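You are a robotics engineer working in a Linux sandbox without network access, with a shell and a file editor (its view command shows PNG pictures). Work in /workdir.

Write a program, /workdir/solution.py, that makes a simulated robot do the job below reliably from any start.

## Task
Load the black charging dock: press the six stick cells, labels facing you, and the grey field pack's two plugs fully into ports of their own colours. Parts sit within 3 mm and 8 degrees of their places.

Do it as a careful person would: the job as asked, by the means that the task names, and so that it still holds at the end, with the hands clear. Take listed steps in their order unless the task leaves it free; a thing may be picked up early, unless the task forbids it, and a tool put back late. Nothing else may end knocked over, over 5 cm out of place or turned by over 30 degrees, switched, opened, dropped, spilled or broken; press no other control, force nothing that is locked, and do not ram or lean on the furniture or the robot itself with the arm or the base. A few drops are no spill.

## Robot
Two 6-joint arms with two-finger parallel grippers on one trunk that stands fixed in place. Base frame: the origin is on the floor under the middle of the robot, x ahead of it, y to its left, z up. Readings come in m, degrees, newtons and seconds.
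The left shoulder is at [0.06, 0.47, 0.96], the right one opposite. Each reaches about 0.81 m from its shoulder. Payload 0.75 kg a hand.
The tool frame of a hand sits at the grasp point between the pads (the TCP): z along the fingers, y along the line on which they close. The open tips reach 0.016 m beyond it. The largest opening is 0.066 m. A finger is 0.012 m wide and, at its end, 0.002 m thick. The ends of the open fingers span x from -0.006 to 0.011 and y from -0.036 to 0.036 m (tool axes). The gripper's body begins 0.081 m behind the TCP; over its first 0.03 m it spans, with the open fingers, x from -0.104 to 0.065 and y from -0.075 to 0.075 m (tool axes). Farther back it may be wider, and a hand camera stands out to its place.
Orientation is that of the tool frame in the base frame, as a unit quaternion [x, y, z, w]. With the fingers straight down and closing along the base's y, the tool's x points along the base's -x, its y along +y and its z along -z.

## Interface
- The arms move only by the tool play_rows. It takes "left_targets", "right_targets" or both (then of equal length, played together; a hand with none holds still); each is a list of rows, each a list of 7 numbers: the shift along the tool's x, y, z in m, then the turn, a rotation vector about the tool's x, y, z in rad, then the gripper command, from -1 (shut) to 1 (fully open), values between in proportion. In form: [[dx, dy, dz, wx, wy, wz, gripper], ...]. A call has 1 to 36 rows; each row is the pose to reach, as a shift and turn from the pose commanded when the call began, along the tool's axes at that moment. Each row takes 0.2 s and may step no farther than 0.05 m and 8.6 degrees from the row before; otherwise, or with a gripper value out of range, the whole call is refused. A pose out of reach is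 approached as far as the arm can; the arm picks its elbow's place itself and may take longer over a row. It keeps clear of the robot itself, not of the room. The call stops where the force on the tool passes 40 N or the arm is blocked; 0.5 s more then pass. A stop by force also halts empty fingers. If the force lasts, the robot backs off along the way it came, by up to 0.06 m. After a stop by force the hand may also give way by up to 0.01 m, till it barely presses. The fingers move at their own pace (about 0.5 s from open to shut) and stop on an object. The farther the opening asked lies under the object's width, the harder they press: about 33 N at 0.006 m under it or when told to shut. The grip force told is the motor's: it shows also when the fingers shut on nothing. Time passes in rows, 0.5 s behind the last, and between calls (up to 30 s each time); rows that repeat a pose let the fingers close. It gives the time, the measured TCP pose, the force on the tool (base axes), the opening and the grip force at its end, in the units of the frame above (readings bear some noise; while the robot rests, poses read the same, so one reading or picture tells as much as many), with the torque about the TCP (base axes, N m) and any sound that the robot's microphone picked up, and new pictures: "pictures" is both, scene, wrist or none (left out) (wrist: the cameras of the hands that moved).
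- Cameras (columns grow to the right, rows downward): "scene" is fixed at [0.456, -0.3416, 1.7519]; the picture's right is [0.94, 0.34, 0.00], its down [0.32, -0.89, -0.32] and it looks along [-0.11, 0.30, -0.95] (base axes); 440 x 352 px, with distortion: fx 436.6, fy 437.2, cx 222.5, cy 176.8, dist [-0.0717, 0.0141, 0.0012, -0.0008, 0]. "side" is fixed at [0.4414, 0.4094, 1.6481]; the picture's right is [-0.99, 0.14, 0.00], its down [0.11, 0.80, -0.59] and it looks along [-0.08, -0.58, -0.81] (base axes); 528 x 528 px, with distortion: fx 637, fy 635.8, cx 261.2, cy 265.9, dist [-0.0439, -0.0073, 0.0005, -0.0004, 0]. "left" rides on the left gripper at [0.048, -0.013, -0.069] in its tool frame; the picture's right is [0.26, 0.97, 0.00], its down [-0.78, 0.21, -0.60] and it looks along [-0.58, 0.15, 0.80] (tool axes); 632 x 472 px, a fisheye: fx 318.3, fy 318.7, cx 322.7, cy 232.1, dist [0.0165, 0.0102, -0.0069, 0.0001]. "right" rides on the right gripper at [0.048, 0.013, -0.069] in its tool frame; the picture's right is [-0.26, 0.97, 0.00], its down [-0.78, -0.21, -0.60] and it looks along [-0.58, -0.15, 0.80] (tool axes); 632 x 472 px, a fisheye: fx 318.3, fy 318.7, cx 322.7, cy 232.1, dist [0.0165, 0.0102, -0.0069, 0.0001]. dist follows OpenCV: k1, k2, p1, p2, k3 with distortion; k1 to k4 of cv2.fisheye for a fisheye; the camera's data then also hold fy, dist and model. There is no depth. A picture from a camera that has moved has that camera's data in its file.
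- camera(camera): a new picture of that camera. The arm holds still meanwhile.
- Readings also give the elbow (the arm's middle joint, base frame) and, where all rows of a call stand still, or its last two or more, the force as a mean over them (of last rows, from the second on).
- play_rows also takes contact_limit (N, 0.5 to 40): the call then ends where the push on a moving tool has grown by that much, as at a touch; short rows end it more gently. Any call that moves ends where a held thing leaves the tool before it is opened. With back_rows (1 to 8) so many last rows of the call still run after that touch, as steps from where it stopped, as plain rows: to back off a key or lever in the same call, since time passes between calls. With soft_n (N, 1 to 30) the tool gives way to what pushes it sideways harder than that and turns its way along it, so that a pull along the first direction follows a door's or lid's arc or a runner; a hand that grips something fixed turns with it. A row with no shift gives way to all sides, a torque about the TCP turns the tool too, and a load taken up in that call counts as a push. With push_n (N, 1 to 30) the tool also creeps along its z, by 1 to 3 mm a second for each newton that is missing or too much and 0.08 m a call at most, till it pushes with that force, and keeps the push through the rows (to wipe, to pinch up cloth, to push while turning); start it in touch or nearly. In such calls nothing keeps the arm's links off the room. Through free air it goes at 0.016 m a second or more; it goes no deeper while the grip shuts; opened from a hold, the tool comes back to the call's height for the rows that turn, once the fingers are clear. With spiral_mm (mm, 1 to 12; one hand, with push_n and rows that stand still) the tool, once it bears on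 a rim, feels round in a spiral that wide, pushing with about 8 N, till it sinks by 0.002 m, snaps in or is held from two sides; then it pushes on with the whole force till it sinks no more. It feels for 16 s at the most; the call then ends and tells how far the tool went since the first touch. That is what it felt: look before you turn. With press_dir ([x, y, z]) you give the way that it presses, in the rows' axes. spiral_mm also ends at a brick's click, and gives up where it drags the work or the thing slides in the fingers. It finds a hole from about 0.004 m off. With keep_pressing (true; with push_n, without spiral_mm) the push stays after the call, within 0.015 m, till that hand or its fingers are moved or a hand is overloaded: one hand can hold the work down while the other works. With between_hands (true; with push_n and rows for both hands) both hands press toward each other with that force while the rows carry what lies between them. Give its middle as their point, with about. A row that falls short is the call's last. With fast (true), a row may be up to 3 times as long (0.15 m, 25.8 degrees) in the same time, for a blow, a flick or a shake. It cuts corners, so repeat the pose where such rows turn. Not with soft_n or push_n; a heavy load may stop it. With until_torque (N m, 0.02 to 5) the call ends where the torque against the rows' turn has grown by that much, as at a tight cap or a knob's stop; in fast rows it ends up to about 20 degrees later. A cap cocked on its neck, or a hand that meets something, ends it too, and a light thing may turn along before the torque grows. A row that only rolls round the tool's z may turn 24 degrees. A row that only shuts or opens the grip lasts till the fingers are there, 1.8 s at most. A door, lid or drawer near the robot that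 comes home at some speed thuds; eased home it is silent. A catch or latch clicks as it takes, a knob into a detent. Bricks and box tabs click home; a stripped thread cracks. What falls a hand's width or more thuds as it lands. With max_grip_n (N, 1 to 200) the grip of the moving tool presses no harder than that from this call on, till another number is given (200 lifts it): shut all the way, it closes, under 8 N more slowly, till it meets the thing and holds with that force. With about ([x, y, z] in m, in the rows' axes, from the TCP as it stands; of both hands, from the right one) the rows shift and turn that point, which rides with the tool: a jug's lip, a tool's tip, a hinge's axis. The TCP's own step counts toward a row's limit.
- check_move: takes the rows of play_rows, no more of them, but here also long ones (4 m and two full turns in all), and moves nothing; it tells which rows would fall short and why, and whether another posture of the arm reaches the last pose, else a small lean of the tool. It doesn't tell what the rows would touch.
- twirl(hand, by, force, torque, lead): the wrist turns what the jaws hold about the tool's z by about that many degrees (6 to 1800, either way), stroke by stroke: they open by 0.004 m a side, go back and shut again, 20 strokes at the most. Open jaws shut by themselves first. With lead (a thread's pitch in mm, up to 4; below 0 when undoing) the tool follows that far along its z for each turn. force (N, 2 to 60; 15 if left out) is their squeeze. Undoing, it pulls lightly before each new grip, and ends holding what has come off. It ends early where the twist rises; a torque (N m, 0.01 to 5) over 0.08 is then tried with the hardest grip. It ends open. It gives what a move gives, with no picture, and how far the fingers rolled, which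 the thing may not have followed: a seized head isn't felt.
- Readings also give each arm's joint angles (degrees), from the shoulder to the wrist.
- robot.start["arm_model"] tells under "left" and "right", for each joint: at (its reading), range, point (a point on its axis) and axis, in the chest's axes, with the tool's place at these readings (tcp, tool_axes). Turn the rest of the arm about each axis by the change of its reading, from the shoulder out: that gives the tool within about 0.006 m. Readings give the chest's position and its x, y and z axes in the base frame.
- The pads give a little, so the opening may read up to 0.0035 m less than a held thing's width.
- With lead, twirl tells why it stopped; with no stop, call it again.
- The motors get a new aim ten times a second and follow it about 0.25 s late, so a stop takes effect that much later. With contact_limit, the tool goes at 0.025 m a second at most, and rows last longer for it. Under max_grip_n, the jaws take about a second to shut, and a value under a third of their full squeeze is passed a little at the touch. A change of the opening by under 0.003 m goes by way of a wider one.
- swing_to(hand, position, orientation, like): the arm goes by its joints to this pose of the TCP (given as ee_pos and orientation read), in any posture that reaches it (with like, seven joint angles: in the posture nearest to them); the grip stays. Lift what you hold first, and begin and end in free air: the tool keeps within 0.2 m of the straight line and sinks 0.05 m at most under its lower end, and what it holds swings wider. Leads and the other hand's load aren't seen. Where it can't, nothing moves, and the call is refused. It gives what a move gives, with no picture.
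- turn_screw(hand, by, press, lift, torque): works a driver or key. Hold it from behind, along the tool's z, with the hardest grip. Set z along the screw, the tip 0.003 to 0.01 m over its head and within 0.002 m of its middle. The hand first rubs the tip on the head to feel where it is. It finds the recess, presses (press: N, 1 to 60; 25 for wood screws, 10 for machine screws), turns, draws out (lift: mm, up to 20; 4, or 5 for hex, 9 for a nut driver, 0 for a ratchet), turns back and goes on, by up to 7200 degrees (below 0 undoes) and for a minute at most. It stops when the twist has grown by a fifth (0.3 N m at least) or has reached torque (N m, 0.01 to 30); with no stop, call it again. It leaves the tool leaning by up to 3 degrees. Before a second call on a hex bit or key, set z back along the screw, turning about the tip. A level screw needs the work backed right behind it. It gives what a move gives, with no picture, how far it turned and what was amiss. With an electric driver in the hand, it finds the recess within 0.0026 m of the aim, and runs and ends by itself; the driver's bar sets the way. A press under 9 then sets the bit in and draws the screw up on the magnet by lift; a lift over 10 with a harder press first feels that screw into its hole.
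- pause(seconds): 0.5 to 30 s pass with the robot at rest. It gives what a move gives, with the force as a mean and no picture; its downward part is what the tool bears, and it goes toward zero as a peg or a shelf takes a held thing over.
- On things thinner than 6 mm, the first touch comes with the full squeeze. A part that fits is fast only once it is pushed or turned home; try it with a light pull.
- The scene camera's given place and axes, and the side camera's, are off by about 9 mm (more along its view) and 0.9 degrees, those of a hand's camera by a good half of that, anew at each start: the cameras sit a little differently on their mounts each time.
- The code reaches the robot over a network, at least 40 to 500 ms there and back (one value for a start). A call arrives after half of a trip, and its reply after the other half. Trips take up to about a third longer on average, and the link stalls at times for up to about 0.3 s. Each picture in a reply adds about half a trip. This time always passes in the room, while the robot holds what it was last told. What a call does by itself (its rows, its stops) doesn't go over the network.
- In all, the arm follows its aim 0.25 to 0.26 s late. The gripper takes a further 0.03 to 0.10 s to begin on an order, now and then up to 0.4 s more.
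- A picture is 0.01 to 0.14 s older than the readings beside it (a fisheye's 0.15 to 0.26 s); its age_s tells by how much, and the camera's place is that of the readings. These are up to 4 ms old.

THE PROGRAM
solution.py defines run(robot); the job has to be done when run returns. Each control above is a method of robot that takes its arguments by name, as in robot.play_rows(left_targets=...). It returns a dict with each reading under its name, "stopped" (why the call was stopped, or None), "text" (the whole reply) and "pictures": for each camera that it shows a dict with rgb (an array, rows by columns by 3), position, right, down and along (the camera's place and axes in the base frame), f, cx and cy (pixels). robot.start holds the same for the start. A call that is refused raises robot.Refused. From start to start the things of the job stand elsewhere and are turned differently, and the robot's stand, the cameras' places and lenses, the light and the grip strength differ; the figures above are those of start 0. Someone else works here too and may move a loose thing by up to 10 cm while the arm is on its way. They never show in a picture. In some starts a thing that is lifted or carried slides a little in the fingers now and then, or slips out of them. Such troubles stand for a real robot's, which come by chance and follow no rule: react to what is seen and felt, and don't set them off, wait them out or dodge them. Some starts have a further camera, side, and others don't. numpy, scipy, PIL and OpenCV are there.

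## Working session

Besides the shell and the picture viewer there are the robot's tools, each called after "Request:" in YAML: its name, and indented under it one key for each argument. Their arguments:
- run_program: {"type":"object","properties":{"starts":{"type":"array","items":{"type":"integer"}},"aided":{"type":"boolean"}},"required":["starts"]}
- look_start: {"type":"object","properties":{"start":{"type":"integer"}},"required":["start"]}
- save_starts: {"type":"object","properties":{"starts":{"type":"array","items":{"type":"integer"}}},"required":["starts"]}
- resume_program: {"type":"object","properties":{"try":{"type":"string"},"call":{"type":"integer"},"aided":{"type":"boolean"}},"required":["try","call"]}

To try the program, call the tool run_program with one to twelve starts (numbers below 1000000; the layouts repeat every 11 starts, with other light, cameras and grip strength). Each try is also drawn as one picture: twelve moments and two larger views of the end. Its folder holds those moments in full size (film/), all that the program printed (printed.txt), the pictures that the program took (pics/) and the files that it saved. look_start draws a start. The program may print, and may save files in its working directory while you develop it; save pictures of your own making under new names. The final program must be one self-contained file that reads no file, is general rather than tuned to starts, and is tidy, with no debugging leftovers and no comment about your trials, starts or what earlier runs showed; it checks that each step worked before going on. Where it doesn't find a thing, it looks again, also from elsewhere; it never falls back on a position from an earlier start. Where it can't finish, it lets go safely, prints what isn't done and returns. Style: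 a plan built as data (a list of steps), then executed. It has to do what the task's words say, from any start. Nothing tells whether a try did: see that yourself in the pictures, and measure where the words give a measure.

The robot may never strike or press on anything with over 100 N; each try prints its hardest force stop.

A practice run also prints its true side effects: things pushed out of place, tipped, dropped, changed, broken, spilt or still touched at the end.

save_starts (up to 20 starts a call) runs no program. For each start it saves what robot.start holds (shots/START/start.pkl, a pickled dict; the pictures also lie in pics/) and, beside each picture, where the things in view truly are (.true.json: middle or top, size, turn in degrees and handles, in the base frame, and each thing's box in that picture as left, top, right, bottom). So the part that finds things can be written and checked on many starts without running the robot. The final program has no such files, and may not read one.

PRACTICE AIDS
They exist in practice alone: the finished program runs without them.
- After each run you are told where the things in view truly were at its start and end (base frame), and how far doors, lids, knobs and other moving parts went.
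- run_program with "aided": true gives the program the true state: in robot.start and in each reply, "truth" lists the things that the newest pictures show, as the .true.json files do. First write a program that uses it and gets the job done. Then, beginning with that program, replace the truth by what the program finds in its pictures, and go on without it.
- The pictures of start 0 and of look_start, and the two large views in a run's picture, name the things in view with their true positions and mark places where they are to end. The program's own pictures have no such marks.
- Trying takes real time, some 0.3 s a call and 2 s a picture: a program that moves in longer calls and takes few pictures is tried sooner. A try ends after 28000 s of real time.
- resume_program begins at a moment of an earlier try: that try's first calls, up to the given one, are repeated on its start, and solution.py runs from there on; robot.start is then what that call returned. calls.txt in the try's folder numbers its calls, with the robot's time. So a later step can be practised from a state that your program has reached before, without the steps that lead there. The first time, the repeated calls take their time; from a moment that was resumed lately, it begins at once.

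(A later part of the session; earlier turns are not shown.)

Request:
run_program:
  starts: [33,34,35,36,37,38,39,40,41,42,43]
  aided: true

```text
start 33: the program ran to its end; ended at 2128 s after 631 calls; force stops 0; side effects: none; picture: runs/016_start33/film.png
truly, at the start (base frame, m): stick cell middle [0.435, -0.094, 0.906], turned 90.0 degrees; stick cell middle [0.435, -0.03, 0.906], turned -90.0 degrees; stick cell middle [0.435, -0.126, 0.906], turned -90.0 degrees; stick cell middle [0.435, -0.19, 0.906], turned -90.0 degrees; stick cell middle [0.435, -0.062, 0.906], turned 0.0 degrees; stick cell middle [0.435, -0.158, 0.906], turned 0.0 degrees; field pack plug middle [0.474, 0.064, 0.882], turned -28.0 degrees; balance plug middle [0.473, 0.097, 0.879], turned -31.0 degrees; spinner middle [0.51, -0.395, 0.998], turned -90.0 degrees; cracked airscrew middle [0.51, -0.395, 0.971], turned -65.0 degrees; balance lead middle [0.447, 0.116, 0.888]; field pack lead middle [0.487, 0.078, 0.897]; field pack middle [0.564, 0.13, 0.882], turned -170.0 degrees; new airscrew middle [0.5, -0.53, 0.89], turned 0.0 degrees; brass wool ball middle [0.67, -0.39, 0.888], turned -90.0 degrees; speed controller board middle [0.69, -0.21, 0.882], turned -90.0 degrees
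truly, at the end (base frame, m): stick cell middle [0.572, -0.056, 0.92], turned -88.0 degrees; stick cell middle [0.572, -0.08, 0.92], turned -89.0 degrees; stick cell middle [0.571, -0.176, 0.92], turned -90.0 degrees; stick cell middle [0.571, -0.153, 0.92], turned -89.0 degrees; stick cell middle [0.571, -0.128, 0.92], turned -89.0 degrees; stick cell middle [0.571, -0.105, 0.92], turned -89.0 degrees; field pack plug middle [0.571, -0.025, 0.908], turned -90.0 degrees; balance plug middle [0.571, 0.004, 0.897], turned 91.0 degrees; spinner middle [0.51, -0.395, 0.998], turned -90.0 degrees; cracked airscrew middle [0.51, -0.395, 0.971], turned -65.0 degrees; new airscrew middle [0.5, -0.53, 0.89], turned 0.0 degrees; scrap tray middle [0.505, -0.627, 0.88], turned -90.0 degrees; plywood strip middle [0.552, 0.617, 0.877], turned -117.0 degrees; tape measure middle [0.604, 0.554, 0.881], turned -114.0 degrees; tape measure hook middle [0.617, 0.534, 0.881], slid to -0.0 (shut 0.0, open 0.05)
truly, parts that move: rear left motor turns from 0 (shut) to 360 (open) degrees: -0 at the start, -0 to -0 on the way, -0 at the end; tape measure hook slides from 0 (shut) to 50 (open) mm: -0 at the start, -0 to -0 on the way, -0 at the end; pitch stick turns from 0 (shut) to 27 (open) degrees: -0 at the start, -0 to -0 on the way, -0 at the end; roll gimbal turns from 0 (shut) to 25 (open) degrees: 0 at the start, 0 to 0 on the way, 0 at the end
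Setback: the yellow plug does not sit in the wide spare slot.
All cells and plugs are docked.
calls 631 views 138 cpu 391

start 34: the program ran to its end; ended at 2008 s after 710 calls; force stops 0; side effects: none; picture: runs/016_start34/film.png
truly, at the start (base frame, m): stick cell middle [0.385, 0.056, 0.906], turned 90.0 degrees; stick cell middle [0.385, 0.12, 0.906], turned -90.0 degrees; stick cell middle [0.385, 0.024, 0.906], turned -90.0 degrees; stick cell middle [0.385, -0.04, 0.906], turned -90.0 degrees; stick cell middle [0.385, 0.088, 0.906], turned 0.0 degrees; stick cell middle [0.385, -0.008, 0.906], turned 0.0 degrees; field pack plug middle [0.423, 0.214, 0.882], turned 56.0 degrees; balance plug middle [0.453, 0.204, 0.879], turned -34.0 degrees; balance lead middle [0.411, 0.226, 0.907]; field pack lead middle [0.411, 0.203, 0.897]; spinner middle [0.46, -0.245, 0.998], turned -90.0 degrees; cracked airscrew middle [0.46, -0.245, 0.971], turned -65.0 degrees; field pack middle [0.504, 0.227, 0.882], turned 167.0 degrees; nut driver middle [0.605, 0.07, 0.877], turned 180.0 degrees; new airscrew middle [0.45, -0.38, 0.89], turned 0.0 degrees; speed controller board middle [0.64, -0.06, 0.882], turned -90.0 degrees
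truly, at the end (base frame, m): stick cell middle [0.522, 0.094, 0.92], turned -89.0 degrees; stick cell middle [0.522, 0.07, 0.92], turned -89.0 degrees; stick cell middle [0.521, -0.026, 0.92], turned -90.0 degrees; stick cell middle [0.522, 0.022, 0.92], turned -90.0 degrees; stick cell middle [0.521, -0.002, 0.921], turned -89.0 degrees; stick cell middle [0.521, 0.046, 0.92], turned -89.0 degrees; field pack plug middle [0.521, 0.123, 0.908], turned -90.0 degrees; balance plug middle [0.521, 0.154, 0.897], turned -90.0 degrees; spinner middle [0.46, -0.245, 0.998], turned -90.0 degrees; cracked airscrew middle [0.46, -0.245, 0.971], turned -65.0 degrees; new airscrew middle [0.45, -0.38, 0.89], turned 0.0 degrees; scrap tray middle [0.455, -0.477, 0.88], turned -90.0 degrees; balance lead middle [0.458, 0.17, 0.906]; field pack lead middle [0.474, 0.155, 0.907]; field pack middle [0.511, 0.215, 0.882], turned 178.0 degrees; white battery minus lead middle [0.609, 0.433, 0.872]
truly, parts that move: pitch stick turns from 0 (shut) to 27 (open) degrees: -0 at the start, -0 to -0 on the way, -0 at the end
Setback: the yellow plug does not sit in the wide spare slot.
Setback: the yellow plug does not sit in the wide spare slot.
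All cells and plugs are docked.
calls 710 views 159 cpu 448

start 35: the simulator could not run this start; take another

start 36: the program crashed; ended at 2401 s after 692 calls; force stops 0; side effects: none; picture: runs/016_start36/film.png
truly, at the start (base frame, m): stick cell middle [0.435, -0.144, 0.906], turned 90.0 degrees; stick cell middle [0.435, -0.08, 0.906], turned -90.0 degrees; stick cell middle [0.435, -0.176, 0.906], turned -90.0 degrees; stick cell middle [0.435, -0.24, 0.906], turned -90.0 degrees; stick cell middle [0.435, -0.112, 0.906], turned 0.0 degrees; stick cell middle [0.435, -0.208, 0.906], turned 0.0 degrees; field pack plug middle [0.474, 0.014, 0.882], turned -12.0 degrees; balance plug middle [0.476, 0.048, 0.879], turned -175.0 degrees; spinner middle [0.51, -0.445, 0.998], turned -90.0 degrees; cracked airscrew middle [0.51, -0.445, 0.971], turned -65.0 degrees; balance lead middle [0.458, 0.078, 0.891]; field pack lead middle [0.486, 0.032, 0.897]; new airscrew middle [0.5, -0.58, 0.89], turned 0.0 degrees; field pack middle [0.565, 0.08, 0.882], turned -177.0 degrees; brass wool ball middle [0.67, -0.44, 0.888], turned -90.0 degrees; scrap tray middle [0.505, -0.677, 0.88], turned -90.0 degrees
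truly, at the end (base frame, m): stick cell middle [0.571, -0.105, 0.92], turned -89.0 degrees; stick cell middle [0.571, -0.13, 0.92], turned -88.0 degrees; stick cell middle [0.571, -0.226, 0.92], turned -90.0 degrees; stick cell middle [0.571, -0.202, 0.92], turned -89.0 degrees; stick cell middle [0.572, -0.178, 0.92], turned -89.0 degrees; stick cell middle [0.571, -0.155, 0.92], turned -89.0 degrees; field pack plug middle [0.407, 0.033, 0.873], turned -122.0 degrees; balance plug middle [0.392, 0.132, 0.877], turned -142.0 degrees; field pack lead middle [0.42, 0.035, 0.889]; balance lead middle [0.417, 0.116, 0.873]; field pack middle [0.563, 0.072, 0.882], turned -172.0 degrees; spinner middle [0.51, -0.445, 0.998], turned -90.0 degrees; cracked airscrew middle [0.51, -0.445, 0.971], turned -65.0 degrees; white battery plug middle [0.657, 0.159, 0.872], turned 179.0 degrees; nut driver middle [0.655, -0.13, 0.877], turned 180.0 degrees; blue battery plus lead middle [0.703, 0.037, 0.872]
truly, parts that move: rear left motor turns from 0 (shut) to 360 (open) degrees: -0 at the start, -0 to -0 on the way, -0 at the end; pitch stick turns from 0 (shut) to 27 (open) degrees: -0 at the start, -0 to -0 on the way, -0 at the end; tape measure hook slides from 0 (shut) to 50 (open) mm: -0 at the start, -0 to -0 on the way, -0 at the end
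Setback: the yellow plug does not sit in the wide spare slot.
calls 692 views 153 cpu 557
Traceback (most recent call last):
  File "solution.py", line 2109, in run
    _run(_Robot(robot))
    ~~~~^^^^^^^^^^^^^^^
  File "solution.py", line 2044, in run
    return _full_run(robot)
  File "solution.py", line 2033, in run
    if not attempt(bench, name, step):
           ~~~~~~~^^^^^^^^^^^^^^^^^^^
  File "solution.py", line 2023, in attempt
    step(bench)
    ~~~~^^^^^^^
  File "solution.py", line 2000, in dock_plugs
    dock(bench, bench.plugs, load_plugs)
    ~~~~^^^^^^^^^^^^^^^^^^^^^^^^^^^^^^^^
  File "solution.py", line 1990, in dock
    load(bench)
    ~~~~^^^^^^^
  File "solution.py", line 1960, in load_plugs
    make_move(bench, moves[0])
    ~~~~~~~~~^^^^^^^^^^^^^^^^^
  File "solution.py", line 1919, in make_move
    draw_out(bench, *move)
    ~~~~~~~~^^^^^^^^^^^^^^
  File "solution.py", line 1753, in draw_out
    lay_down(bench, hand, goal)
    ~~~~~~~~^^^^^^^^^^^^^^^^^^^
  File "solution.py", line 1879, in lay_down
    let_fall(hand)
    ~~~~~~~~^^^^^^
  File "solution.py", line 1869, in let_fall
    hand.grip(max(hand.width + LEAVING_GAP + 2, 14))
    ~~~~~~~~~^^^^^^^^^^^^^^^^^^^^^^^^^^^^^^^^^^^^^^^
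  File "solution.py", line 829, in grip
    self.play([self.aim] * 4, **options)
    ~~~~~~~~~^^^^^^^^^^^^^^^^^^^^^^^^^^^
  File "solution.py", line 2087, in _play_hook
    ok = _play(self, aims, pace, **o)
  File "solution.py", line 782, in play
    self.read(self.robot.play_rows(**{self.name + '_targets': rows}, **options))
              ~~~~~~~~~~~~~~~~~~~~^^^^^^^^^^^^^^^^^^^^^^^^^^^^^^^^^^^^^^^^^^^^^
  File "solution.py", line 2099, in call
    if r.get('time_s', 0) > DEV.get('cap', 2400): raise RuntimeError('dev time cap')
                                                  ^^^^^^^^^^^^^^^^^^^^^^^^^^^^^^^^^^
RuntimeError: dev time cap

start 37: the program did not end by itself; ended at 957 s after 380 calls; force stops 0; side effects: none; picture: runs/016_start37/film.png
truly, at the start (base frame, m): stick cell middle [0.385, -0.044, 0.906], turned 90.0 degrees; stick cell middle [0.385, 0.02, 0.906], turned -90.0 degrees; stick cell middle [0.385, -0.076, 0.906], turned -90.0 degrees; stick cell middle [0.385, -0.14, 0.906], turned -90.0 degrees; stick cell middle [0.385, -0.012, 0.906], turned 0.0 degrees; stick cell middle [0.385, -0.108, 0.906], turned 0.0 degrees; field pack plug middle [0.425, 0.114, 0.883], turned -75.0 degrees; balance plug middle [0.423, 0.147, 0.879], turned -143.0 degrees; spinner middle [0.46, -0.345, 0.998], turned -90.0 degrees; field pack lead middle [0.436, 0.116, 0.893]; balance lead middle [0.404, 0.169, 0.89]; cracked airscrew middle [0.46, -0.345, 0.971], turned -65.0 degrees; field pack middle [0.515, 0.18, 0.882], turned -164.0 degrees; nut driver middle [0.605, -0.03, 0.877], turned 180.0 degrees; speed controller board middle [0.64, -0.16, 0.882], turned -90.0 degrees; new airscrew middle [0.45, -0.48, 0.89], turned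 0.0 degrees
truly, at the end (base frame, m): stick cell middle [0.521, -0.101, 0.92], turned -91.0 degrees; stick cell middle [0.522, -0.029, 0.92], turned -89.0 degrees; stick cell middle [0.521, -0.126, 0.92], turned -90.0 degrees; stick cell middle [0.521, -0.078, 0.92], turned -90.0 degrees; stick cell middle [0.522, -0.006, 0.92], turned -89.0 degrees; stick cell middle [0.521, -0.054, 0.92], turned -89.0 degrees; field pack plug middle [0.522, 0.024, 0.908], turned -91.0 degrees; balance plug middle [0.434, 0.117, 0.875], turned -150.0 degrees; balance lead middle [0.423, 0.116, 0.885]; field pack middle [0.525, 0.165, 0.882], turned -148.0 degrees; field pack lead middle [0.499, 0.057, 0.906]; white battery plug middle [0.607, 0.26, 0.872], turned 179.0 degrees; white battery minus lead middle [0.609, 0.333, 0.872]; white battery plus lead middle [0.616, 0.333, 0.872]; spinner middle [0.46, -0.345, 0.998], turned -90.0 degrees; blue battery plug middle [0.66, 0.21, 0.872], turned 1.0 degrees
truly, parts that move: pitch stick turns from 0 (shut) to 27 (open) degrees: -0 at the start, -0 to -0 on the way, -0 at the end; tape measure hook slides from 0 (shut) to 50 (open) mm: -0 at the start, -0 to -0 on the way, -0 at the end

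start 38: the simulator could not run this start; take another

start 39: the program ran to its end; ended at 1365 s after 511 calls; force stops 0; side effects: none; picture: runs/016_start39/film.png
truly, at the start (base frame, m): stick cell middle [0.335, 0.106, 0.906], turned 90.0 degrees; stick cell middle [0.335, 0.17, 0.906], turned -90.0 degrees; stick cell middle [0.335, 0.074, 0.906], turned -90.0 degrees; stick cell middle [0.335, 0.01, 0.906], turned -90.0 degrees; stick cell middle [0.335, 0.138, 0.906], turned 0.0 degrees; stick cell middle [0.335, 0.042, 0.906], turned 0.0 degrees; field pack plug middle [0.373, 0.264, 0.882], turned 130.0 degrees; balance plug middle [0.306, 0.181, 0.879], turned -31.0 degrees; balance lead middle [0.335, 0.259, 0.894]; field pack lead middle [0.375, 0.262, 0.894]; spinner middle [0.41, -0.195, 0.998], turned -90.0 degrees; cracked airscrew middle [0.41, -0.195, 0.971], turned -65.0 degrees; field pack middle [0.465, 0.308, 0.882], turned 169.0 degrees; nut driver middle [0.555, 0.12, 0.877], turned 180.0 degrees; white battery plug middle [0.557, 0.409, 0.872], turned 179.0 degrees; blue battery plus lead middle [0.603, 0.287, 0.872]
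truly, at the end (base frame, m): stick cell middle [0.471, 0.048, 0.92], turned -90.0 degrees; stick cell middle [0.471, 0.119, 0.92], turned -90.0 degrees; stick cell middle [0.472, 0.024, 0.92], turned -90.0 degrees; stick cell middle [0.471, 0.144, 0.92], turned -91.0 degrees; stick cell middle [0.471, 0.072, 0.92], turned -91.0 degrees; stick cell middle [0.471, 0.096, 0.92], turned -90.0 degrees; field pack plug middle [0.471, 0.175, 0.908], turned -90.0 degrees; balance plug middle [0.471, 0.203, 0.898], turned 90.0 degrees; new airscrew middle [0.4, -0.33, 0.89], turned 0.0 degrees; spinner middle [0.41, -0.195, 0.998], turned -90.0 degrees; scrap tray middle [0.405, -0.427, 0.88], turned -90.0 degrees; cracked airscrew middle [0.41, -0.195, 0.971], turned -65.0 degrees; balance lead middle [0.412, 0.228, 0.894]; field pack middle [0.47, 0.292, 0.882], turned -176.0 degrees; field pack lead middle [0.443, 0.226, 0.897]; white battery plug middle [0.557, 0.409, 0.872], turned 179.0 degrees
truly, parts that move: pitch stick turns from 0 (shut) to 27 (open) degrees: -0 at the start, -0 to -0 on the way, -0 at the end; soldering station switch turns from -12 (shut) to 12 (open) degrees: -12 at the start, -12 to -12 on the way, -12 at the end
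Setback: the yellow plug does not sit in the wide spare slot.
Setback: the white plug does not sit in the narrow spare slot.
All cells and plugs are docked.
calls 511 views 112 cpu 283

start 40: the program ran to its end; ended at 1382 s after 517 calls; force stops 0; side effects: none; picture: runs/016_start40/film.png
truly, at the start (base frame, m): stick cell middle [0.335, 0.006, 0.906], turned 90.0 degrees; stick cell middle [0.335, 0.07, 0.906], turned -90.0 degrees; stick cell middle [0.335, -0.026, 0.906], turned -90.0 degrees; stick cell middle [0.335, -0.09, 0.906], turned -90.0 degrees; stick cell middle [0.335, 0.038, 0.906], turned 0.0 degrees; stick cell middle [0.335, -0.058, 0.906], turned 0.0 degrees; field pack plug middle [0.374, 0.164, 0.882], turned 17.0 degrees; balance plug middle [0.293, 0.112, 0.88], turned -102.0 degrees; balance lead middle [0.324, 0.171, 0.887]; field pack lead middle [0.386, 0.179, 0.897]; spinner middle [0.41, -0.295, 0.998], turned -90.0 degrees; cracked airscrew middle [0.41, -0.295, 0.971], turned -65.0 degrees; field pack middle [0.465, 0.208, 0.882], turned 177.0 degrees; nut driver middle [0.555, 0.02, 0.877], turned 180.0 degrees; new airscrew middle [0.4, -0.43, 0.89], turned 0.0 degrees; speed controller board middle [0.59, -0.11, 0.882], turned -90.0 degrees
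truly, at the end (base frame, m): stick cell middle [0.472, -0.052, 0.92], turned -90.0 degrees; stick cell middle [0.471, -0.004, 0.92], turned -89.0 degrees; stick cell middle [0.471, -0.076, 0.92], turned -91.0 degrees; stick cell middle [0.472, -0.028, 0.92], turned -89.0 degrees; stick cell middle [0.471, 0.044, 0.92], turned -90.0 degrees; stick cell middle [0.471, 0.02, 0.92], turned -89.0 degrees; field pack plug middle [0.471, 0.074, 0.908], turned -92.0 degrees; balance plug middle [0.471, 0.104, 0.898], turned -90.0 degrees; spinner middle [0.41, -0.295, 0.998], turned -90.0 degrees; cracked airscrew middle [0.41, -0.295, 0.971], turned -65.0 degrees; new airscrew middle [0.4, -0.43, 0.89], turned 0.0 degrees; scrap tray middle [0.405, -0.527, 0.88], turned -90.0 degrees; balance lead middle [0.432, 0.155, 0.908]; flight battery middle [0.558, 0.479, 0.883], turned -91.0 degrees; white battery minus lead middle [0.559, 0.383, 0.872]; white battery plus lead middle [0.566, 0.383, 0.872]
truly, parts that move: pitch stick turns from 0 (shut) to 27 (open) degrees: -0 at the start, -0 to -0 on the way, -0 at the end
Setback: the white plug does not sit in the white port.
All cells and plugs are docked.
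calls 517 views 117 cpu 307

start 41: the simulator could not run this start; take another

start 42: the program crashed; ended at 2401 s after 758 calls; force stops 0; side effects: none; picture: runs/016_start42/film.png
truly, at the start (base frame, m): stick cell middle [0.385, -0.094, 0.906], turned 90.0 degrees; stick cell middle [0.385, -0.03, 0.906], turned -90.0 degrees; stick cell middle [0.385, -0.126, 0.906], turned -90.0 degrees; stick cell middle [0.385, -0.19, 0.906], turned -90.0 degrees; stick cell middle [0.385, -0.062, 0.906], turned 0.0 degrees; stick cell middle [0.385, -0.158, 0.906], turned 0.0 degrees; field pack plug middle [0.425, 0.064, 0.882], turned -150.0 degrees; balance plug middle [0.474, 0.004, 0.879], turned 71.0 degrees; spinner middle [0.46, -0.395, 0.998], turned -90.0 degrees; field pack lead middle [0.437, 0.066, 0.896]; cracked airscrew middle [0.46, -0.395, 0.971], turned -65.0 degrees; balance lead middle [0.435, 0.057, 0.885]; field pack middle [0.515, 0.108, 0.882], turned 169.0 degrees; new airscrew middle [0.45, -0.53, 0.89], turned 0.0 degrees; nut driver middle [0.605, -0.08, 0.877], turned 180.0 degrees; brass wool ball middle [0.62, -0.39, 0.888], turned -90.0 degrees
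truly, at the end (base frame, m): stick cell middle [0.522, -0.056, 0.92], turned -89.0 degrees; stick cell middle [0.522, -0.08, 0.92], turned -89.0 degrees; stick cell middle [0.521, -0.176, 0.92], turned -90.0 degrees; stick cell middle [0.521, -0.153, 0.92], turned -89.0 degrees; stick cell middle [0.522, -0.128, 0.92], turned -88.0 degrees; stick cell middle [0.521, -0.105, 0.92], turned -89.0 degrees; field pack plug middle [0.521, -0.026, 0.908], turned -89.0 degrees; balance plug middle [0.372, 0.138, 0.872], turned 113.0 degrees; balance lead middle [0.386, 0.124, 0.879]; field pack middle [0.523, 0.086, 0.882], turned -172.0 degrees; field pack lead middle [0.494, 0.018, 0.905]; white battery plug middle [0.607, 0.209, 0.872], turned 179.0 degrees; spinner middle [0.46, -0.395, 0.998], turned -90.0 degrees; white battery minus lead middle [0.609, 0.283, 0.872]; white battery plus lead middle [0.616, 0.283, 0.872]; cracked airscrew middle [0.46, -0.395, 0.971], turned -65.0 degrees
truly, parts that move: rear left motor turns from 0 (shut) to 360 (open) degrees: -0 at the start, -0 to -0 on the way, -0 at the end; tape measure hook slides from 0 (shut) to 50 (open) mm: -0 at the start, -0 to -0 on the way, -0 at the end; pitch stick turns from 0 (shut) to 27 (open) degrees: -0 at the start, -0 to -0 on the way, -0 at the end
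: the white plug has moved out of reach.
Setback: the white plug has moved out of reach.
calls 758 views 175 cpu 478
Traceback (most recent call last):
  File "solution.py", line 2109, in run
    _run(_Robot(robot))
    ~~~~^^^^^^^^^^^^^^^
  File "solution.py", line 2044, in run
    return _full_run(robot)
  File "solution.py", line 2033, in run
    if not attempt(bench, name, step):
           ~~~~~~~^^^^^^^^^^^^^^^^^^^
  File "solution.py", line 2023, in attempt
    step(bench)
    ~~~~^^^^^^^
  File "solution.py", line 2000, in dock_plugs
    dock(bench, bench.plugs, load_plugs)
    ~~~~^^^^^^^^^^^^^^^^^^^^^^^^^^^^^^^^
  File "solution.py", line 1990, in dock
    load(bench)
    ~~~~^^^^^^^
  File "solution.py", line 1956, in load_plugs
    find_plugs(bench)
    ~~~~~~~~~~^^^^^^^
  File "solution.py", line 1448, in find_plugs
    seek(bench, plug)
    ~~~~^^^^^^^^^^^^^
  File "solution.py", line 1426, in seek
    if last_seen is not None and study(bench, part, last_seen):
                                 ~~~~~^^^^^^^^^^^^^^^^^^^^^^^^
  File "solution.py", line 1398, in study
    views += glances(bench, middle, sights)
             ~~~~~~~^^^^^^^^^^^^^^^^^^^^^^^
  File "solution.py", line 1385, in glances
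    views = [glance(bench, target, *sight) for sight in sights]
             ~~~~~~^^^^^^^^^^^^^^^^^^^^^^^
  File "solution.py", line 1240, in glance
    bench.travel(hand, pose)
    ~~~~~~~~~~~~^^^^^^^^^^^^
  File "solution.py", line 1050, in travel
    if not hand.go([first, first, *between, above, above, goal]):
           ~~~~~~~^^^^^^^^^^^^^^^^^^^^^^^^^^^^^^^^^^^^^^^^^^^^^^
  File "solution.py", line 799, in go
    return self.play(aims + aims[-1:], pace, **options)
           ~~~~~~~~~^^^^^^^^^^^^^^^^^^^^^^^^^^^^^^^^^^^
  File "solution.py", line 2087, in _play_hook
    ok = _play(self, aims, pace, **o)
  File "solution.py", line 782, in play
    self.read(self.robot.play_rows(**{self.name + '_targets': rows}, **options))
              ~~~~~~~~~~~~~~~~~~~~^^^^^^^^^^^^^^^^^^^^^^^^^^^^^^^^^^^^^^^^^^^^^
  File "solution.py", line 2099, in call
    if r.get('time_s', 0) > DEV.get('cap', 2400): raise RuntimeError('dev time cap')
                                                  ^^^^^^^^^^^^^^^^^^^^^^^^^^^^^^^^^^
RuntimeError: dev time cap

start 43: the simulator could not run this start; take another
```

```bash
cd /workdir; cat dev/pl.sh; ls runs/016_start37; for s in 33 34; do echo "#### $s"; dev/pl.sh runs/016_start$s; done
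```

```text
#!/bin/sh
# plug part of the log
awk '/pack/{f=1} f' runs/$1/dev.txt | grep -v "feel\|press\|axes\|  pack\| fit \[" | sed -E 's/ +/ /g; s/\[ /[/g' | grep -v "lock True [0-9/]* \[[^]]*\]\[[^]]*\]$" | sed -E 's/lock (True|False) ([0-9/]*) \[[^]]*\]\[[^]]*\]/\1/' | grep -v "seated .* cell" | cut -c1-170
calls.txt
ck2.pkl
film
film.png
pics
printed.txt
solution.py
#### 33
#### 34awk: fatal: cannot open file `runs/runs/016_start33/dev.txt' for reading: No such file or directory
awk: fatal: cannot open file `runs/runs/016_start34/dev.txt' for reading: No such file or directory
```

```bash
cd /workdir && for s in 33 34; do echo "#### $s"; dev/pl.sh 016_start$s; done; tail -5 runs/016_start37/calls.txt; cat runs/016_start37/printed.txt
```

```text
#### 33
 seek yellow plug 0.83 [-96.65 240.4 -0.44]
 study yellow plug 0.8 0.12 (array([-96.52, 240.05, -0.79]), 0, 61)
 seek white plug 0.75 [-97.27 273.75 -0.58]
 study white plug 0.63 0.01 (array([-97.18, 273.18, -0.81]), 2, -121)
plan 3 4.4
== yellow plug the wide spare slot call 334 right side 0 tilt 40 10.0 10 hazard 0.0 t 867.4
 confirm 0.76 [0. 0.01 -0.03 -0.34 0.22 0.54]
 confirm 0.73 [-0. -0.02 0.02 -0.24 0.09 0.19]
 grasp error [0.26 0.16 1.22]
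 width 14.7
 [v70 c349] right True load [39]/[46] [-0.22 0.01 -0.05][-0.29 0.1 -0.31] at [-98.81 239.11 20.46]
 [v71 c352] right True load [36]/[46] [-0.44 -0.24 -0. ][0.16 0.12 -0.24] at [-135.98 182.62 38.06]
 [v72 c354] right True load [36]/[46] [-0.32 -0.62 -0.15][0.12 0.2 -0.42] at [-136.57 183.66 24.64]
 seated yellow plug the wide spare slot 0.76 [-0.01 -0.26 3.43] 9.1
Setback: the yellow plug does not sit in the wide spare slot.
 study yellow plug 0.88 0.09 (array([-136.18, 181.92, 19.69]), 16, 1)
 study white plug 0.66 0.02 (array([-93.89, 271.82, -0.66]), 4, 64)
plan 2 2.11
== yellow plug the yellow port call 398 right side 0 tilt 55 10.0 10 hazard 0.0 t 1126.5
 confirm 0.79 [-0. 0.03 -0.04 0.12 -0.32 -0.23]
 confirm 0.77 [-0. -0.05 0.04 0.32 -0.09 0.25]
 grasp error [0.24 -0.85 1.91]
 width 14.8
 [v84 c413] right True load [43]/[49] [-0.56 -1.41 0.82][0.42 -0.18 0.08] at [-135.74 180.42 32.43]
 [v85 c415] right True load [44]/[49] [-0.26 -1.5 0.34][0.06 -0.2 -0.04] at [0.74 149.18 46.14]
 [v86 c417] right True load [38]/[49] [0.1 -0.91 0.04][0.07 -0.21 -0.01] at [1.34 148.46 34.76]
 !! c443 play_rows None ['heard: snap']
 seated yellow plug the yellow port 0.79 [0.01 0.09 0.49] 2.9
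 study white plug 0.39 0.0 (array([-48.9 , 237.9 , 10.97]), 81, -16)
 study white plug 0.36 0.0 (array([-50.41, 236.66, 11.23]), 81, -8)
 study white plug 0.36 0.01 (array([-53.27, 245.9 , 29.67]), 131, 38)
 seek white plug 0.62 [-47.83 235.05 1.01]
 study white plug 0.66 0.01 (array([-47.98, 234.94, 1.11]), 54, -127)
plan 1 0
== white plug pull call 514 left side 0 tilt 52 8.0 16 hazard 0.89 t 1646.8
 grasp error [-0.38 0.29 0.76]
 width 0.0
 [v112 c543] left False
 study white plug 0.33 0.0 (array([-85.69, 263.93, 16.94]), 101, -169)
 [v115 c549] left False
 study white plug 0.32 0.01 (array([-85.27, 264.28, 17.1 ]), 101, 13)
 study white plug 0.3 0.0 (array([-85.69, 263.64, 16.78]), 100, -171)
 seek white plug 0.72 [-123.07 274.36 1.06]
 study white plug 0.73 0.0 (array([-123.12, 273.87, 1.14]), 70, -138)
plan 2 5.56
== white plug the white port call 578 left side 0 tilt 55 15.0 10 hazard 0.0 t 1960.0
 confirm 0.79 [0.02 -0.02 0.02 -0.5 0.24 -0.03]
 confirm 0.67 [-0. -0.06 -0.03 0.21 -0.43 -0.57]
 grasp error [-0.36 0.18 1.52]
 width 13.899999999999999
 [v128 c590] left True load [34]/[57] [-0.13 0.65 0.01][0.07 -0.14 -0.14] at [-123.65 274.82 26.64]
 [v129 c593] left True load [43]/[57] [0.37 1.12 -0.54][-0.06 -0.17 -0.25] at [-2.17 179.13 40.4 ]
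 [v130 c595] left True load [42]/[57] [-0.02 -2.41 -0.2 ][-0.26 -0.05 0.54] at [-0.48 178.13 24.23]
 !! c607 play_rows None ['heard: snap']
 seated white plug the white port 0.62 [0.02 -0.22 -0.53] 1.9
 seated yellow plug the yellow port 0.64 [0.06 -0.01 0.58] 3.2
 seated white plug the white port 0.65 [0.08 -0.47 -0.39] 2.6
All cells and plugs are docked.
calls 631 views 138 cpu 391
#### 34
 seek yellow plug 0.75 [-97.83 239.97 0.84]
 study yellow plug 0.73 0.11 (array([-97.53, 239.75, -0.4 ]), 1, 146)
 seek white plug 0.73 [-67.61 229.52 0. ]
 study white plug 0.61 0.01 (array([-66.89, 229.71, -0.57]), 2, -122)
 study white plug 0.61 0.0 (array([-67.09, 229.7 , -0.58]), 2, -124)
 study white plug 0.62 0.0 (array([-67.15, 229.72, -0.48]), 2, -124)
plan 1 0
== white plug pull call 322 left side 0 tilt 51 8.0 16 hazard 0.13 t 787.0
 grasp error [0.85 -0.11 1.96]
 width 0.8
 study yellow plug 0.75 0.13 (array([-97.53, 239.58, -0.27]), 1, 147)
 [v79 c357] left False
 study white plug 0.83 0.01 (array([-163.92, 332.97, 3.13]), 91, -170)
plan 3 5.71
== yellow plug the wide spare slot call 360 left side 90 tilt 15 10.0 24 hazard 0.21 t 937.2
 confirm 0.67 [0.02 -0.03 -0.03 0.74 0.36 -0.2 ]
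 confirm 0.59 [-0. 0.02 -0.04 -0.2 0.21 -0.22]
 grasp error [-1. 0.48 -0.23]
 width 7.2
 [v83 c372] left True load [27]/[29] [0.16 0.49 0.05][-0.19 0.08 -0.18] at [-98.33 238.7 29.44]
 [v84 c376] left True load [23]/[30] [-0.23 1.8 -0.11][0.6 0.04 0.15] at [-136.5 180.36 39.94]
 [v85 c378] left True load [20]/[30] [-0.22 0.16 -0. ][-0.08 0.04 0.07] at [-137.08 179.98 25.11]
 seated yellow plug the wide spare slot 0.11 [0.04 0.03 3.53] 0.9
Setback: the yellow plug does not sit in the wide spare slot.
 study yellow plug 0.06 0.0 (array([-132.89, 179.6 , 18.11]), 8, -168)
 seek yellow plug 0.77 [-146.26 246.09 0.57]
 [v97 c445] left False
 study yellow plug 0.76 0.13 (array([-146.33, 246.15, 0.56]), 16, -128)
 study white plug 0.8 0.0 (array([-164.11, 333.06, 3.4 ]), 91, -171)
plan 3 5.5
== yellow plug the wide spare slot call 457 left side 90 tilt 25 10.0 24 hazard 0.0 t 1267.2
 confirm 0.65 [0.02 0.01 0.02 -0.09 0.33 -0.2 ]
 confirm 0.59 [-0.01 -0. 0.07 -0.09 0.03 -0.04]
 grasp error [-0.36 -3.07 -0.44]
 grasp error [1.53 -1.71 0.62]
 width 7.4
 [v105 c473] left True load [20]/[29] [-0.83 -0.85 0.15][1.03 0.63 0.15] at [-151.43 238.29 31.31]
 [v106 c476] left True load [26]/[31] [0.08 1.19 -0.03][0.95 0.74 -0.47] at [-136.93 184.34 42.1 ]
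 [v107 c478] left True load [28]/[32] [-0.15 -0.11 -0.29][0.24 0.75 -0.51] at [-134.54 182.86 27.41]
 [v108 c491] left True load [28]/[31] [0.04 0.85 -0.01][0.16 0.69 -0.67] at [-134.34 181.31 29.29]
 seated yellow plug the wide spare slot 0.11 [0.04 0.02 0.08] 3.5
Setback: the yellow plug does not sit in the wide spare slot.
 study yellow plug 0.8 0.12 (array([-124.69, 225.45, 23.87]), 0, -172)
 study white plug 0.79 0.0 (array([-164.33, 333.06, 3.64]), 90, -169)
plan 2 3.41
== yellow plug the yellow port call 530 left side 270 tilt 15 10.0 24 hazard 0.17 t 1456.8
 confirm 0.61 [-0.01 0.01 0.01 0.12 -0.15 -0.01]
 confirm 0.66 [0. 0. -0. 0.02 0.01 0.03]
 grasp error [0.6 0.82 1.57]
 width 7.1000000000000005
 [v120 c542] left True load [22]/[23] [-0.27 0.45 0.01][-0.12 0.1 0.02] at [-125.8 222.92 53.49]
 [v121 c546] left True load [16]/[23] [0.15 -0.08 -0.09][0.13 0.07 -0.16] at [-0.88 148.28 49.23]
 [v122 c548] left True load [22]/[24] [-0.5 0.47 0.07][-0. 0.26 -0.18] at [0.63 149.19 33.74]
 !! c572 play_rows None ['heard: snap']
 seated yellow plug the yellow port 0.53 [0.07 0. 0.05] 0.6
 study white plug 0.78 0.0 (array([-163.19, 333.79, 3.52]), 91, -165)
plan 3 11.12
== white plug the table call 594 left side 0 tilt 70 15.0 10 hazard 0.0 t 1626.9
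 confirm 0.6 [0.01 -0.01 -0.03 -0.92 -0.19 -0.35]
 confirm 0.77 [-0.01 0.05 0.03 -2.12 -0.19 -0.26]
 grasp error [0.34 0.07 0.14]
 width 14.0
 [v132 c607] left True load [31]/[52] [0.02 0.41 -0.33][-0.1 -0.1 0.14] at [-162.39 331.67 42.36]
 [v137 c629] left False
 study white plug 0.72 0.0 (array([-190.29, 319.54, 4.85]), 73, 169)
plan 1 0
== white plug pull call 631 left side 0 tilt 49 8.0 16 hazard 0.02 t 1763.5
 [v139 c634] left False
 grasp error [1.28 -0.7 0.79]
 width 0.4
 [v145 c660] left False
 study white plug 0.78 0.0 (array([-167.52, 336.75, 2.74]), 60, -23)
plan 2 4.54
== white plug the white port call 662 left side 0 tilt 55 15.0 10 hazard 0.0 t 1881.4
 confirm 0.59 [0.01 0.05 0.05 -1.3 0.71 0.16]
 confirm 0.51 [-0.02 0.04 0. 0.49 -0.27 -0.38]
 grasp error [-0.86 -1.43 -0.34]
 width 14.1
 [v149 c674] left True load [26]/[58] [0.35 1.28 -0.58][-0.15 -0.11 -0.16] at [-167.76 333.84 38.21]
 [v150 c677] left True load [47]/[59] [-0.18 -1.95 -0.13][0.06 0.21 0.23] at [-0.37 179.93 39.69]
 [v151 c679] left True load [45]/[58] [-0.44 -1.25 -0.15][-0.29 0.17 0.16] at [1.36 179. 28.06]
 !! c689 play_rows None ['heard: snap']
 seated white plug the white port 0.59 [0.05 0.13 0.05] 3.5
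 seated yellow plug the yellow port 0.74 [0.02 0.43 0.27] 4.2
 seated white plug the white port 0.68 [-0.1 0.29 -0.12] 2.1
All cells and plugs are docked.
calls 710 views 159 cpu 448
376 947.0 s play_rows
377 947.1 s camera
378 955.5 s play_rows
379 956.4 s play_rows
380 956.5 s camera
```

```bash
cd /workdir && for s in 36 42; do echo "#### $s"; dev/pl.sh 016_start$s; done
```

```text
#### 36
 seek yellow plug 0.87 [-95.74 240.4 -1.42]
 study yellow plug 0.79 0.12 (array([-96.66, 240.26, -0.46]), 0, 76)
 seek white plug 0.75 [-94.96 274.65 -0.3 ]
 study white plug 0.71 0.0 (array([-95.2 , 274.34, -0.96]), 1, -85)
plan 3 4.2
== yellow plug the wide spare slot call 321 left side 270 tilt 40 10.0 10 hazard 0.0 t 812.5
 confirm 0.68 [0.01 0.01 -0. -0.12 0.42 0.2 ]
 confirm 0.65 [-0.02 -0. -0.01 -0.07 -0.08 0.29]
 grasp error [0.43 -1.02 1.45]
 width 7.1000000000000005
 [v69 c333] left True load [29]/[35] [-0.52 0.86 0.73][0.02 -0.05 0.07] at [-97.75 240.65 23.59]
 [v70 c336] left True load [35]/[36] [-0.36 0.27 -0.59][-0.04 -0.01 0.17] at [-136.27 182.52 38.88]
 [v71 c338] left True load [23]/[36] [-0.07 0.46 -0.24][0.23 -0.09 -0.13] at [-134.23 184.15 24.32]
 seated yellow plug the wide spare slot 0.07 [-0.01 -0. -0.02] 1.5
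Setback: the yellow plug does not sit in the wide spare slot.
 study yellow plug 0.74 0.07 (array([-107.8 , 213.55, 4.21]), 46, 35)
 study white plug 0.68 0.0 (array([-76.45, 268.83, -0.55]), 10, 132)
plan 1 0
== yellow plug pull call 375 right side 0 tilt 38 8.0 16 hazard 0.0 t 949.4
 grasp error [1.68 0.32 0.52]
 width 2.3
 study yellow plug 0.83 0.09 (array([-132.99, 241.25, 4.76]), 74, -20)
 study white plug 0.73 0.0 (array([-77.04, 260.86, -0.89]), 8, 129)
plan 1 0
== white plug pull call 426 right side 0 tilt 54 8.0 16 hazard 0.06 t 1216.6
 [v91 c432] right False
 grasp error [2.28 0.28 2.78]
 grasp error [3.74 0.55 3.26]
 grasp error [3.85 1.14 3.16]
 width 0.2
 [v92 c448] right False
 study yellow plug 0.89 0.11 (array([-132.96, 241.44, 4.5 ]), 73, -20)
 [v99 c474] left False
 study white plug 0.71 0.0 (array([-132.49, 370.71, -0.64]), 60, 133)
plan 1 0
== yellow plug pull call 476 left side 0 tilt 62 8.0 16 hazard 0.04 t 1467.2
 grasp error [1.97 0.71 1.63]
 width 2.0
 study yellow plug 0.82 0.13 (array([-138.46, 272.8 , 1.24]), 52, -42)
 [v109 c512] left False
 study white plug 0.68 0.0 (array([-132.61, 370.56, -0.67]), 59, 133)
plan 1 0
== white plug pull call 514 left side 0 tilt 68 8.0 16 hazard 0.02 t 1636.3
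 grasp error [-0.27 -0.36 2.95]
 width 0.1
 [v112 c524] left False
 study yellow plug 0.81 0.09 (array([-138.57, 272.76, 1.41]), 51, -42)
 [v119 c555] left False
 study white plug 0.8 0.0 (array([-171.47, 349.3 , 8.53]), 93, -105)
plan 1 0
== yellow plug pull call 557 left side 0 tilt 32 8.0 16 hazard 0.02 t 1819.3
 grasp error [1.67 -0.32 1.08]
 width 2.4
 study yellow plug 0.86 0.1 (array([-137.35, 257.4 , 1.92]), 72, -20)
 [v129 c598] left False
 study white plug 0.83 0.0 (array([-171.51, 349.07, 8.51]), 92, 79)
plan 1 0
== yellow plug pull call 600 left side 0 tilt 22 8.0 16 hazard 0.0 t 2001.3
 grasp error [0.9 0.03 0.8 ]
 width 1.8
 study yellow plug 0.81 0.19 (array([-145.88, 272.03, 1.7 ]), 51, -25)
 [v139 c637] left False
 study white plug 0.83 0.0 (array([-171.42, 349.14, 8.64]), 93, 79)
plan 1 0
== yellow plug pull call 639 left side 0 tilt 4 8.0 16 hazard 0.0 t 2173.3
 grasp error [-0.22 -0.06 0.59]
 width 2.1
 study yellow plug 0.85 0.12 (array([-138.21, 258.52, 2.09]), 70, -28)
 [v149 c677] left False
 study white plug 0.84 0.02 (array([-171.21, 349.4 , 8.2 ]), 92, 76)
plan 1 0
== yellow plug pull call 679 left side 0 tilt 60 8.0 16 hazard 0.04 t 2345.6
 grasp error [-0.21 0.36 0.88]
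 width 1.9
 [v152 c689] left False
calls 692 views 153 cpu 557
#### 42
 seek yellow plug 0.86 [-95.43 240.8 -0.78]
 study yellow plug 0.76 0.12 (array([-96.11, 240.25, -0.42]), 0, -59)
 seek white plug 0.63 [-46.23 180.12 -0.04]
 study white plug 0.73 0.0 (array([-46.91, 180.54, -0.43]), 0, -19)
plan 3 7.0
== yellow plug the wide spare slot call 324 right side 90 tilt 35 10.0 10 hazard 0.79 t 756.4
 confirm 0.69 [0.01 -0. -0.01 0.1 0.38 0.12]
 confirm 0.69 [0.01 -0. -0.02 -0.09 -0.05 -0.1 ]
 grasp error [0.82 -0.46 1.25]
 width 7.3
 [v69 c339] right True load [28]/[33] [-0.08 -0.51 0.36][0.15 -0.21 0.14] at [-94.79 238.14 20.19]
 [v70 c342] right True load [28]/[31] [0.17 -0.23 0.16][-0.24 -0.02 0.07] at [-134.35 180.44 42.82]
 [v71 c344] right True load [28]/[31] [0.08 1.11 0.18][-0.02 -0.03 -0.22] at [-131.54 180.45 29. ]
 seated yellow plug the wide spare slot 0.18 [-0. -0.03 -1.09] 0.8
Setback: the yellow plug does not sit in the wide spare slot.
 study yellow plug 0.79 0.1 (array([-136.8 , 178.9 , 23.69]), 37, -5)
 study white plug 0.72 0.0 (array([-46.69, 180.33, -0.41]), 1, -18)
plan 3 4.06
== yellow plug the wide spare slot call 395 right side 90 tilt 50 10.0 10 hazard 0.0 t 1007.6
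 confirm 0.71 [0. -0.01 0. 0.33 -0.65 -0.3 ]
 confirm 0.76 [0.01 0. 0.01 -0. 0.26 -0.07]
 grasp error [1.84 -0.24 1.65]
 width 7.1000000000000005
 [v83 c407] right True load [26]/[31] [0.14 -0.23 0.24][0.08 0.09 -0.12] at [-136.27 178.42 51.55]
 [v84 c410] right True load [29]/[31] [0.29 -1.01 0.17][-0.03 -0. 0.33] at [-135.09 180.93 43.31]
 [v85 c412] right True load [24]/[31] [0.26 0.45 0.26][0.18 0.03 -0.25] at [-135.04 180.77 26.7 ]
 seated yellow plug the wide spare slot 0.61 [-0.47 0.01 2.09] 8.0
 study yellow plug 0.87 0.14 (array([-136.33, 181.44, 20.03]), 18, -2)
 study white plug 0.7 0.0 (array([-46.99, 180.42, -0.47]), 0, 161)
plan 2 1.93
== yellow plug the yellow port call 446 right side 0 tilt 55 10.0 10 hazard 0.0 t 1091.8
 confirm 0.84 [0. -0.02 -0.08 0.67 -0.51 0.06]
 confirm 0.69 [0. -0.02 0.02 -0.26 0.59 0.15]
 grasp error [-0.2 -1.56 2.01]
 width 15.2
 [v97 c461] right True load [42]/[51] [-0.44 0.53 0.55][0.01 -0.07 -0.75] at [-135.96 180.61 32.83]
 [v98 c463] right True load [40]/[50] [-0.47 -0.36 0.53][0.14 0. -0.21] at [-1.91 148.67 48.7 ]
 [v99 c465] right True load [39]/[50] [-0.57 0.41 0.87][0.2 0.2 -0.5] at [-0.39 149.01 35.16]
 !! c485 play_rows None ['heard: snap']
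 seated yellow plug the yellow port 0.77 [0.08 0.29 0.19] 0.8
 study white plug 0.73 0.0 (array([-46.04, 170.27, 3.98]), 58, -164)
plan 1 0
== white plug pull call 510 left side 0 tilt 83 8.0 16 hazard 0.0 t 1365.1
 grasp error [-0.39 -0.17 2.68]
 width 0.2
 [v113 c544] left False
 study white plug -0.1 0.0 (array([-175.06, 328.17, 19.24]), 58, -164)
 seek white plug 0.58 [-167.34 250.34 8.49]
 study white plug 0.73 0.0 (array([-156.97, 258.16, 9.85]), 107, -107)
plan 1 0
== white plug pull call 568 right side 0 tilt 78 8.0 16 hazard 0.01 t 1416.9
 grasp error [0.16 -1.93 0.8 ]
 width 0.8
 study white plug 0.76 0.0 (array([-135.95, 304.12, 4.74]), 94, -131)
plan 1 0
== white plug pull call 603 left side 0 tilt 85 8.0 16 hazard 0.0 t 1772.1
 grasp error [-0.14 -0.11 1.04]
 width 1.1
 [v132 c613] left False
 study white plug 0.8 0.0 (array([-137.87, 302.39, 2.82]), 90, 48)
plan 3 21.05
== white plug the table call 634 left side 180 tilt 90 15.0 24 hazard 1.94 t 1891.9
 confirm 0.68 [-0.01 0.03 0.06 -0.65 0.35 0.83]
 confirm 0.62 [0.09 -0.03 -0. 1.66 3.06 0.46]
 grasp error [-0.47 -0.29 1.46]
 width 7.2
Setback: the fingers missed the white plug.
 study white plug 0.77 0.01 (array([-146.76, 303.81, 3.05]), 91, -144)
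plan 3 14.94
== white plug the table call 662 left side 0 tilt 90 15.0 24 hazard 0.47 t 1993.9
 confirm 0.8 [-0. -0.03 0.05 1.74 -0.2 1.02]
 confirm 0.62 [0. -0.01 0.06 0.92 0.65 0.41]
Setback: the white plug has moved out of reach.
 study white plug 0.76 0.0 (array([-146.83, 303.85, 3. ]), 91, 37)
plan 3 17.64
== white plug the table call 685 left side 180 tilt 90 15.0 24 hazard 1.07 t 2089.0
 confirm 0.73 [-0. 0.04 0.06 -1.72 -0.07 0.91]
 confirm 0.62 [-0.01 0.02 -0.03 -1.49 -0.42 0.72]
Setback: the white plug has moved out of reach.
 study white plug 0.75 0.0 (array([-146.72, 303.75, 2.73]), 91, 36)
plan 3 19.94
== white plug the table call 708 left side 180 tilt 90 15.0 24 hazard 1.66 t 2188.0
 confirm 0.58 [0.01 0. 0.03 -1.13 0.34 1.06]
 confirm 0.67 [0. 0.03 0.05 -0.81 -0.49 0.12]
Setback: the white plug has moved out of reach.
 study white plug 0.73 0.01 (array([-146.97, 303.89, 2.98]), 91, -145)
plan 1 0
== white plug pull call 731 right side 0 tilt 64 8.0 16 hazard 0.0 t 1710.6
 grasp error [0.89 -1.21 0.23]
 width 0.6
calls 758 views 175 cpu 478
```

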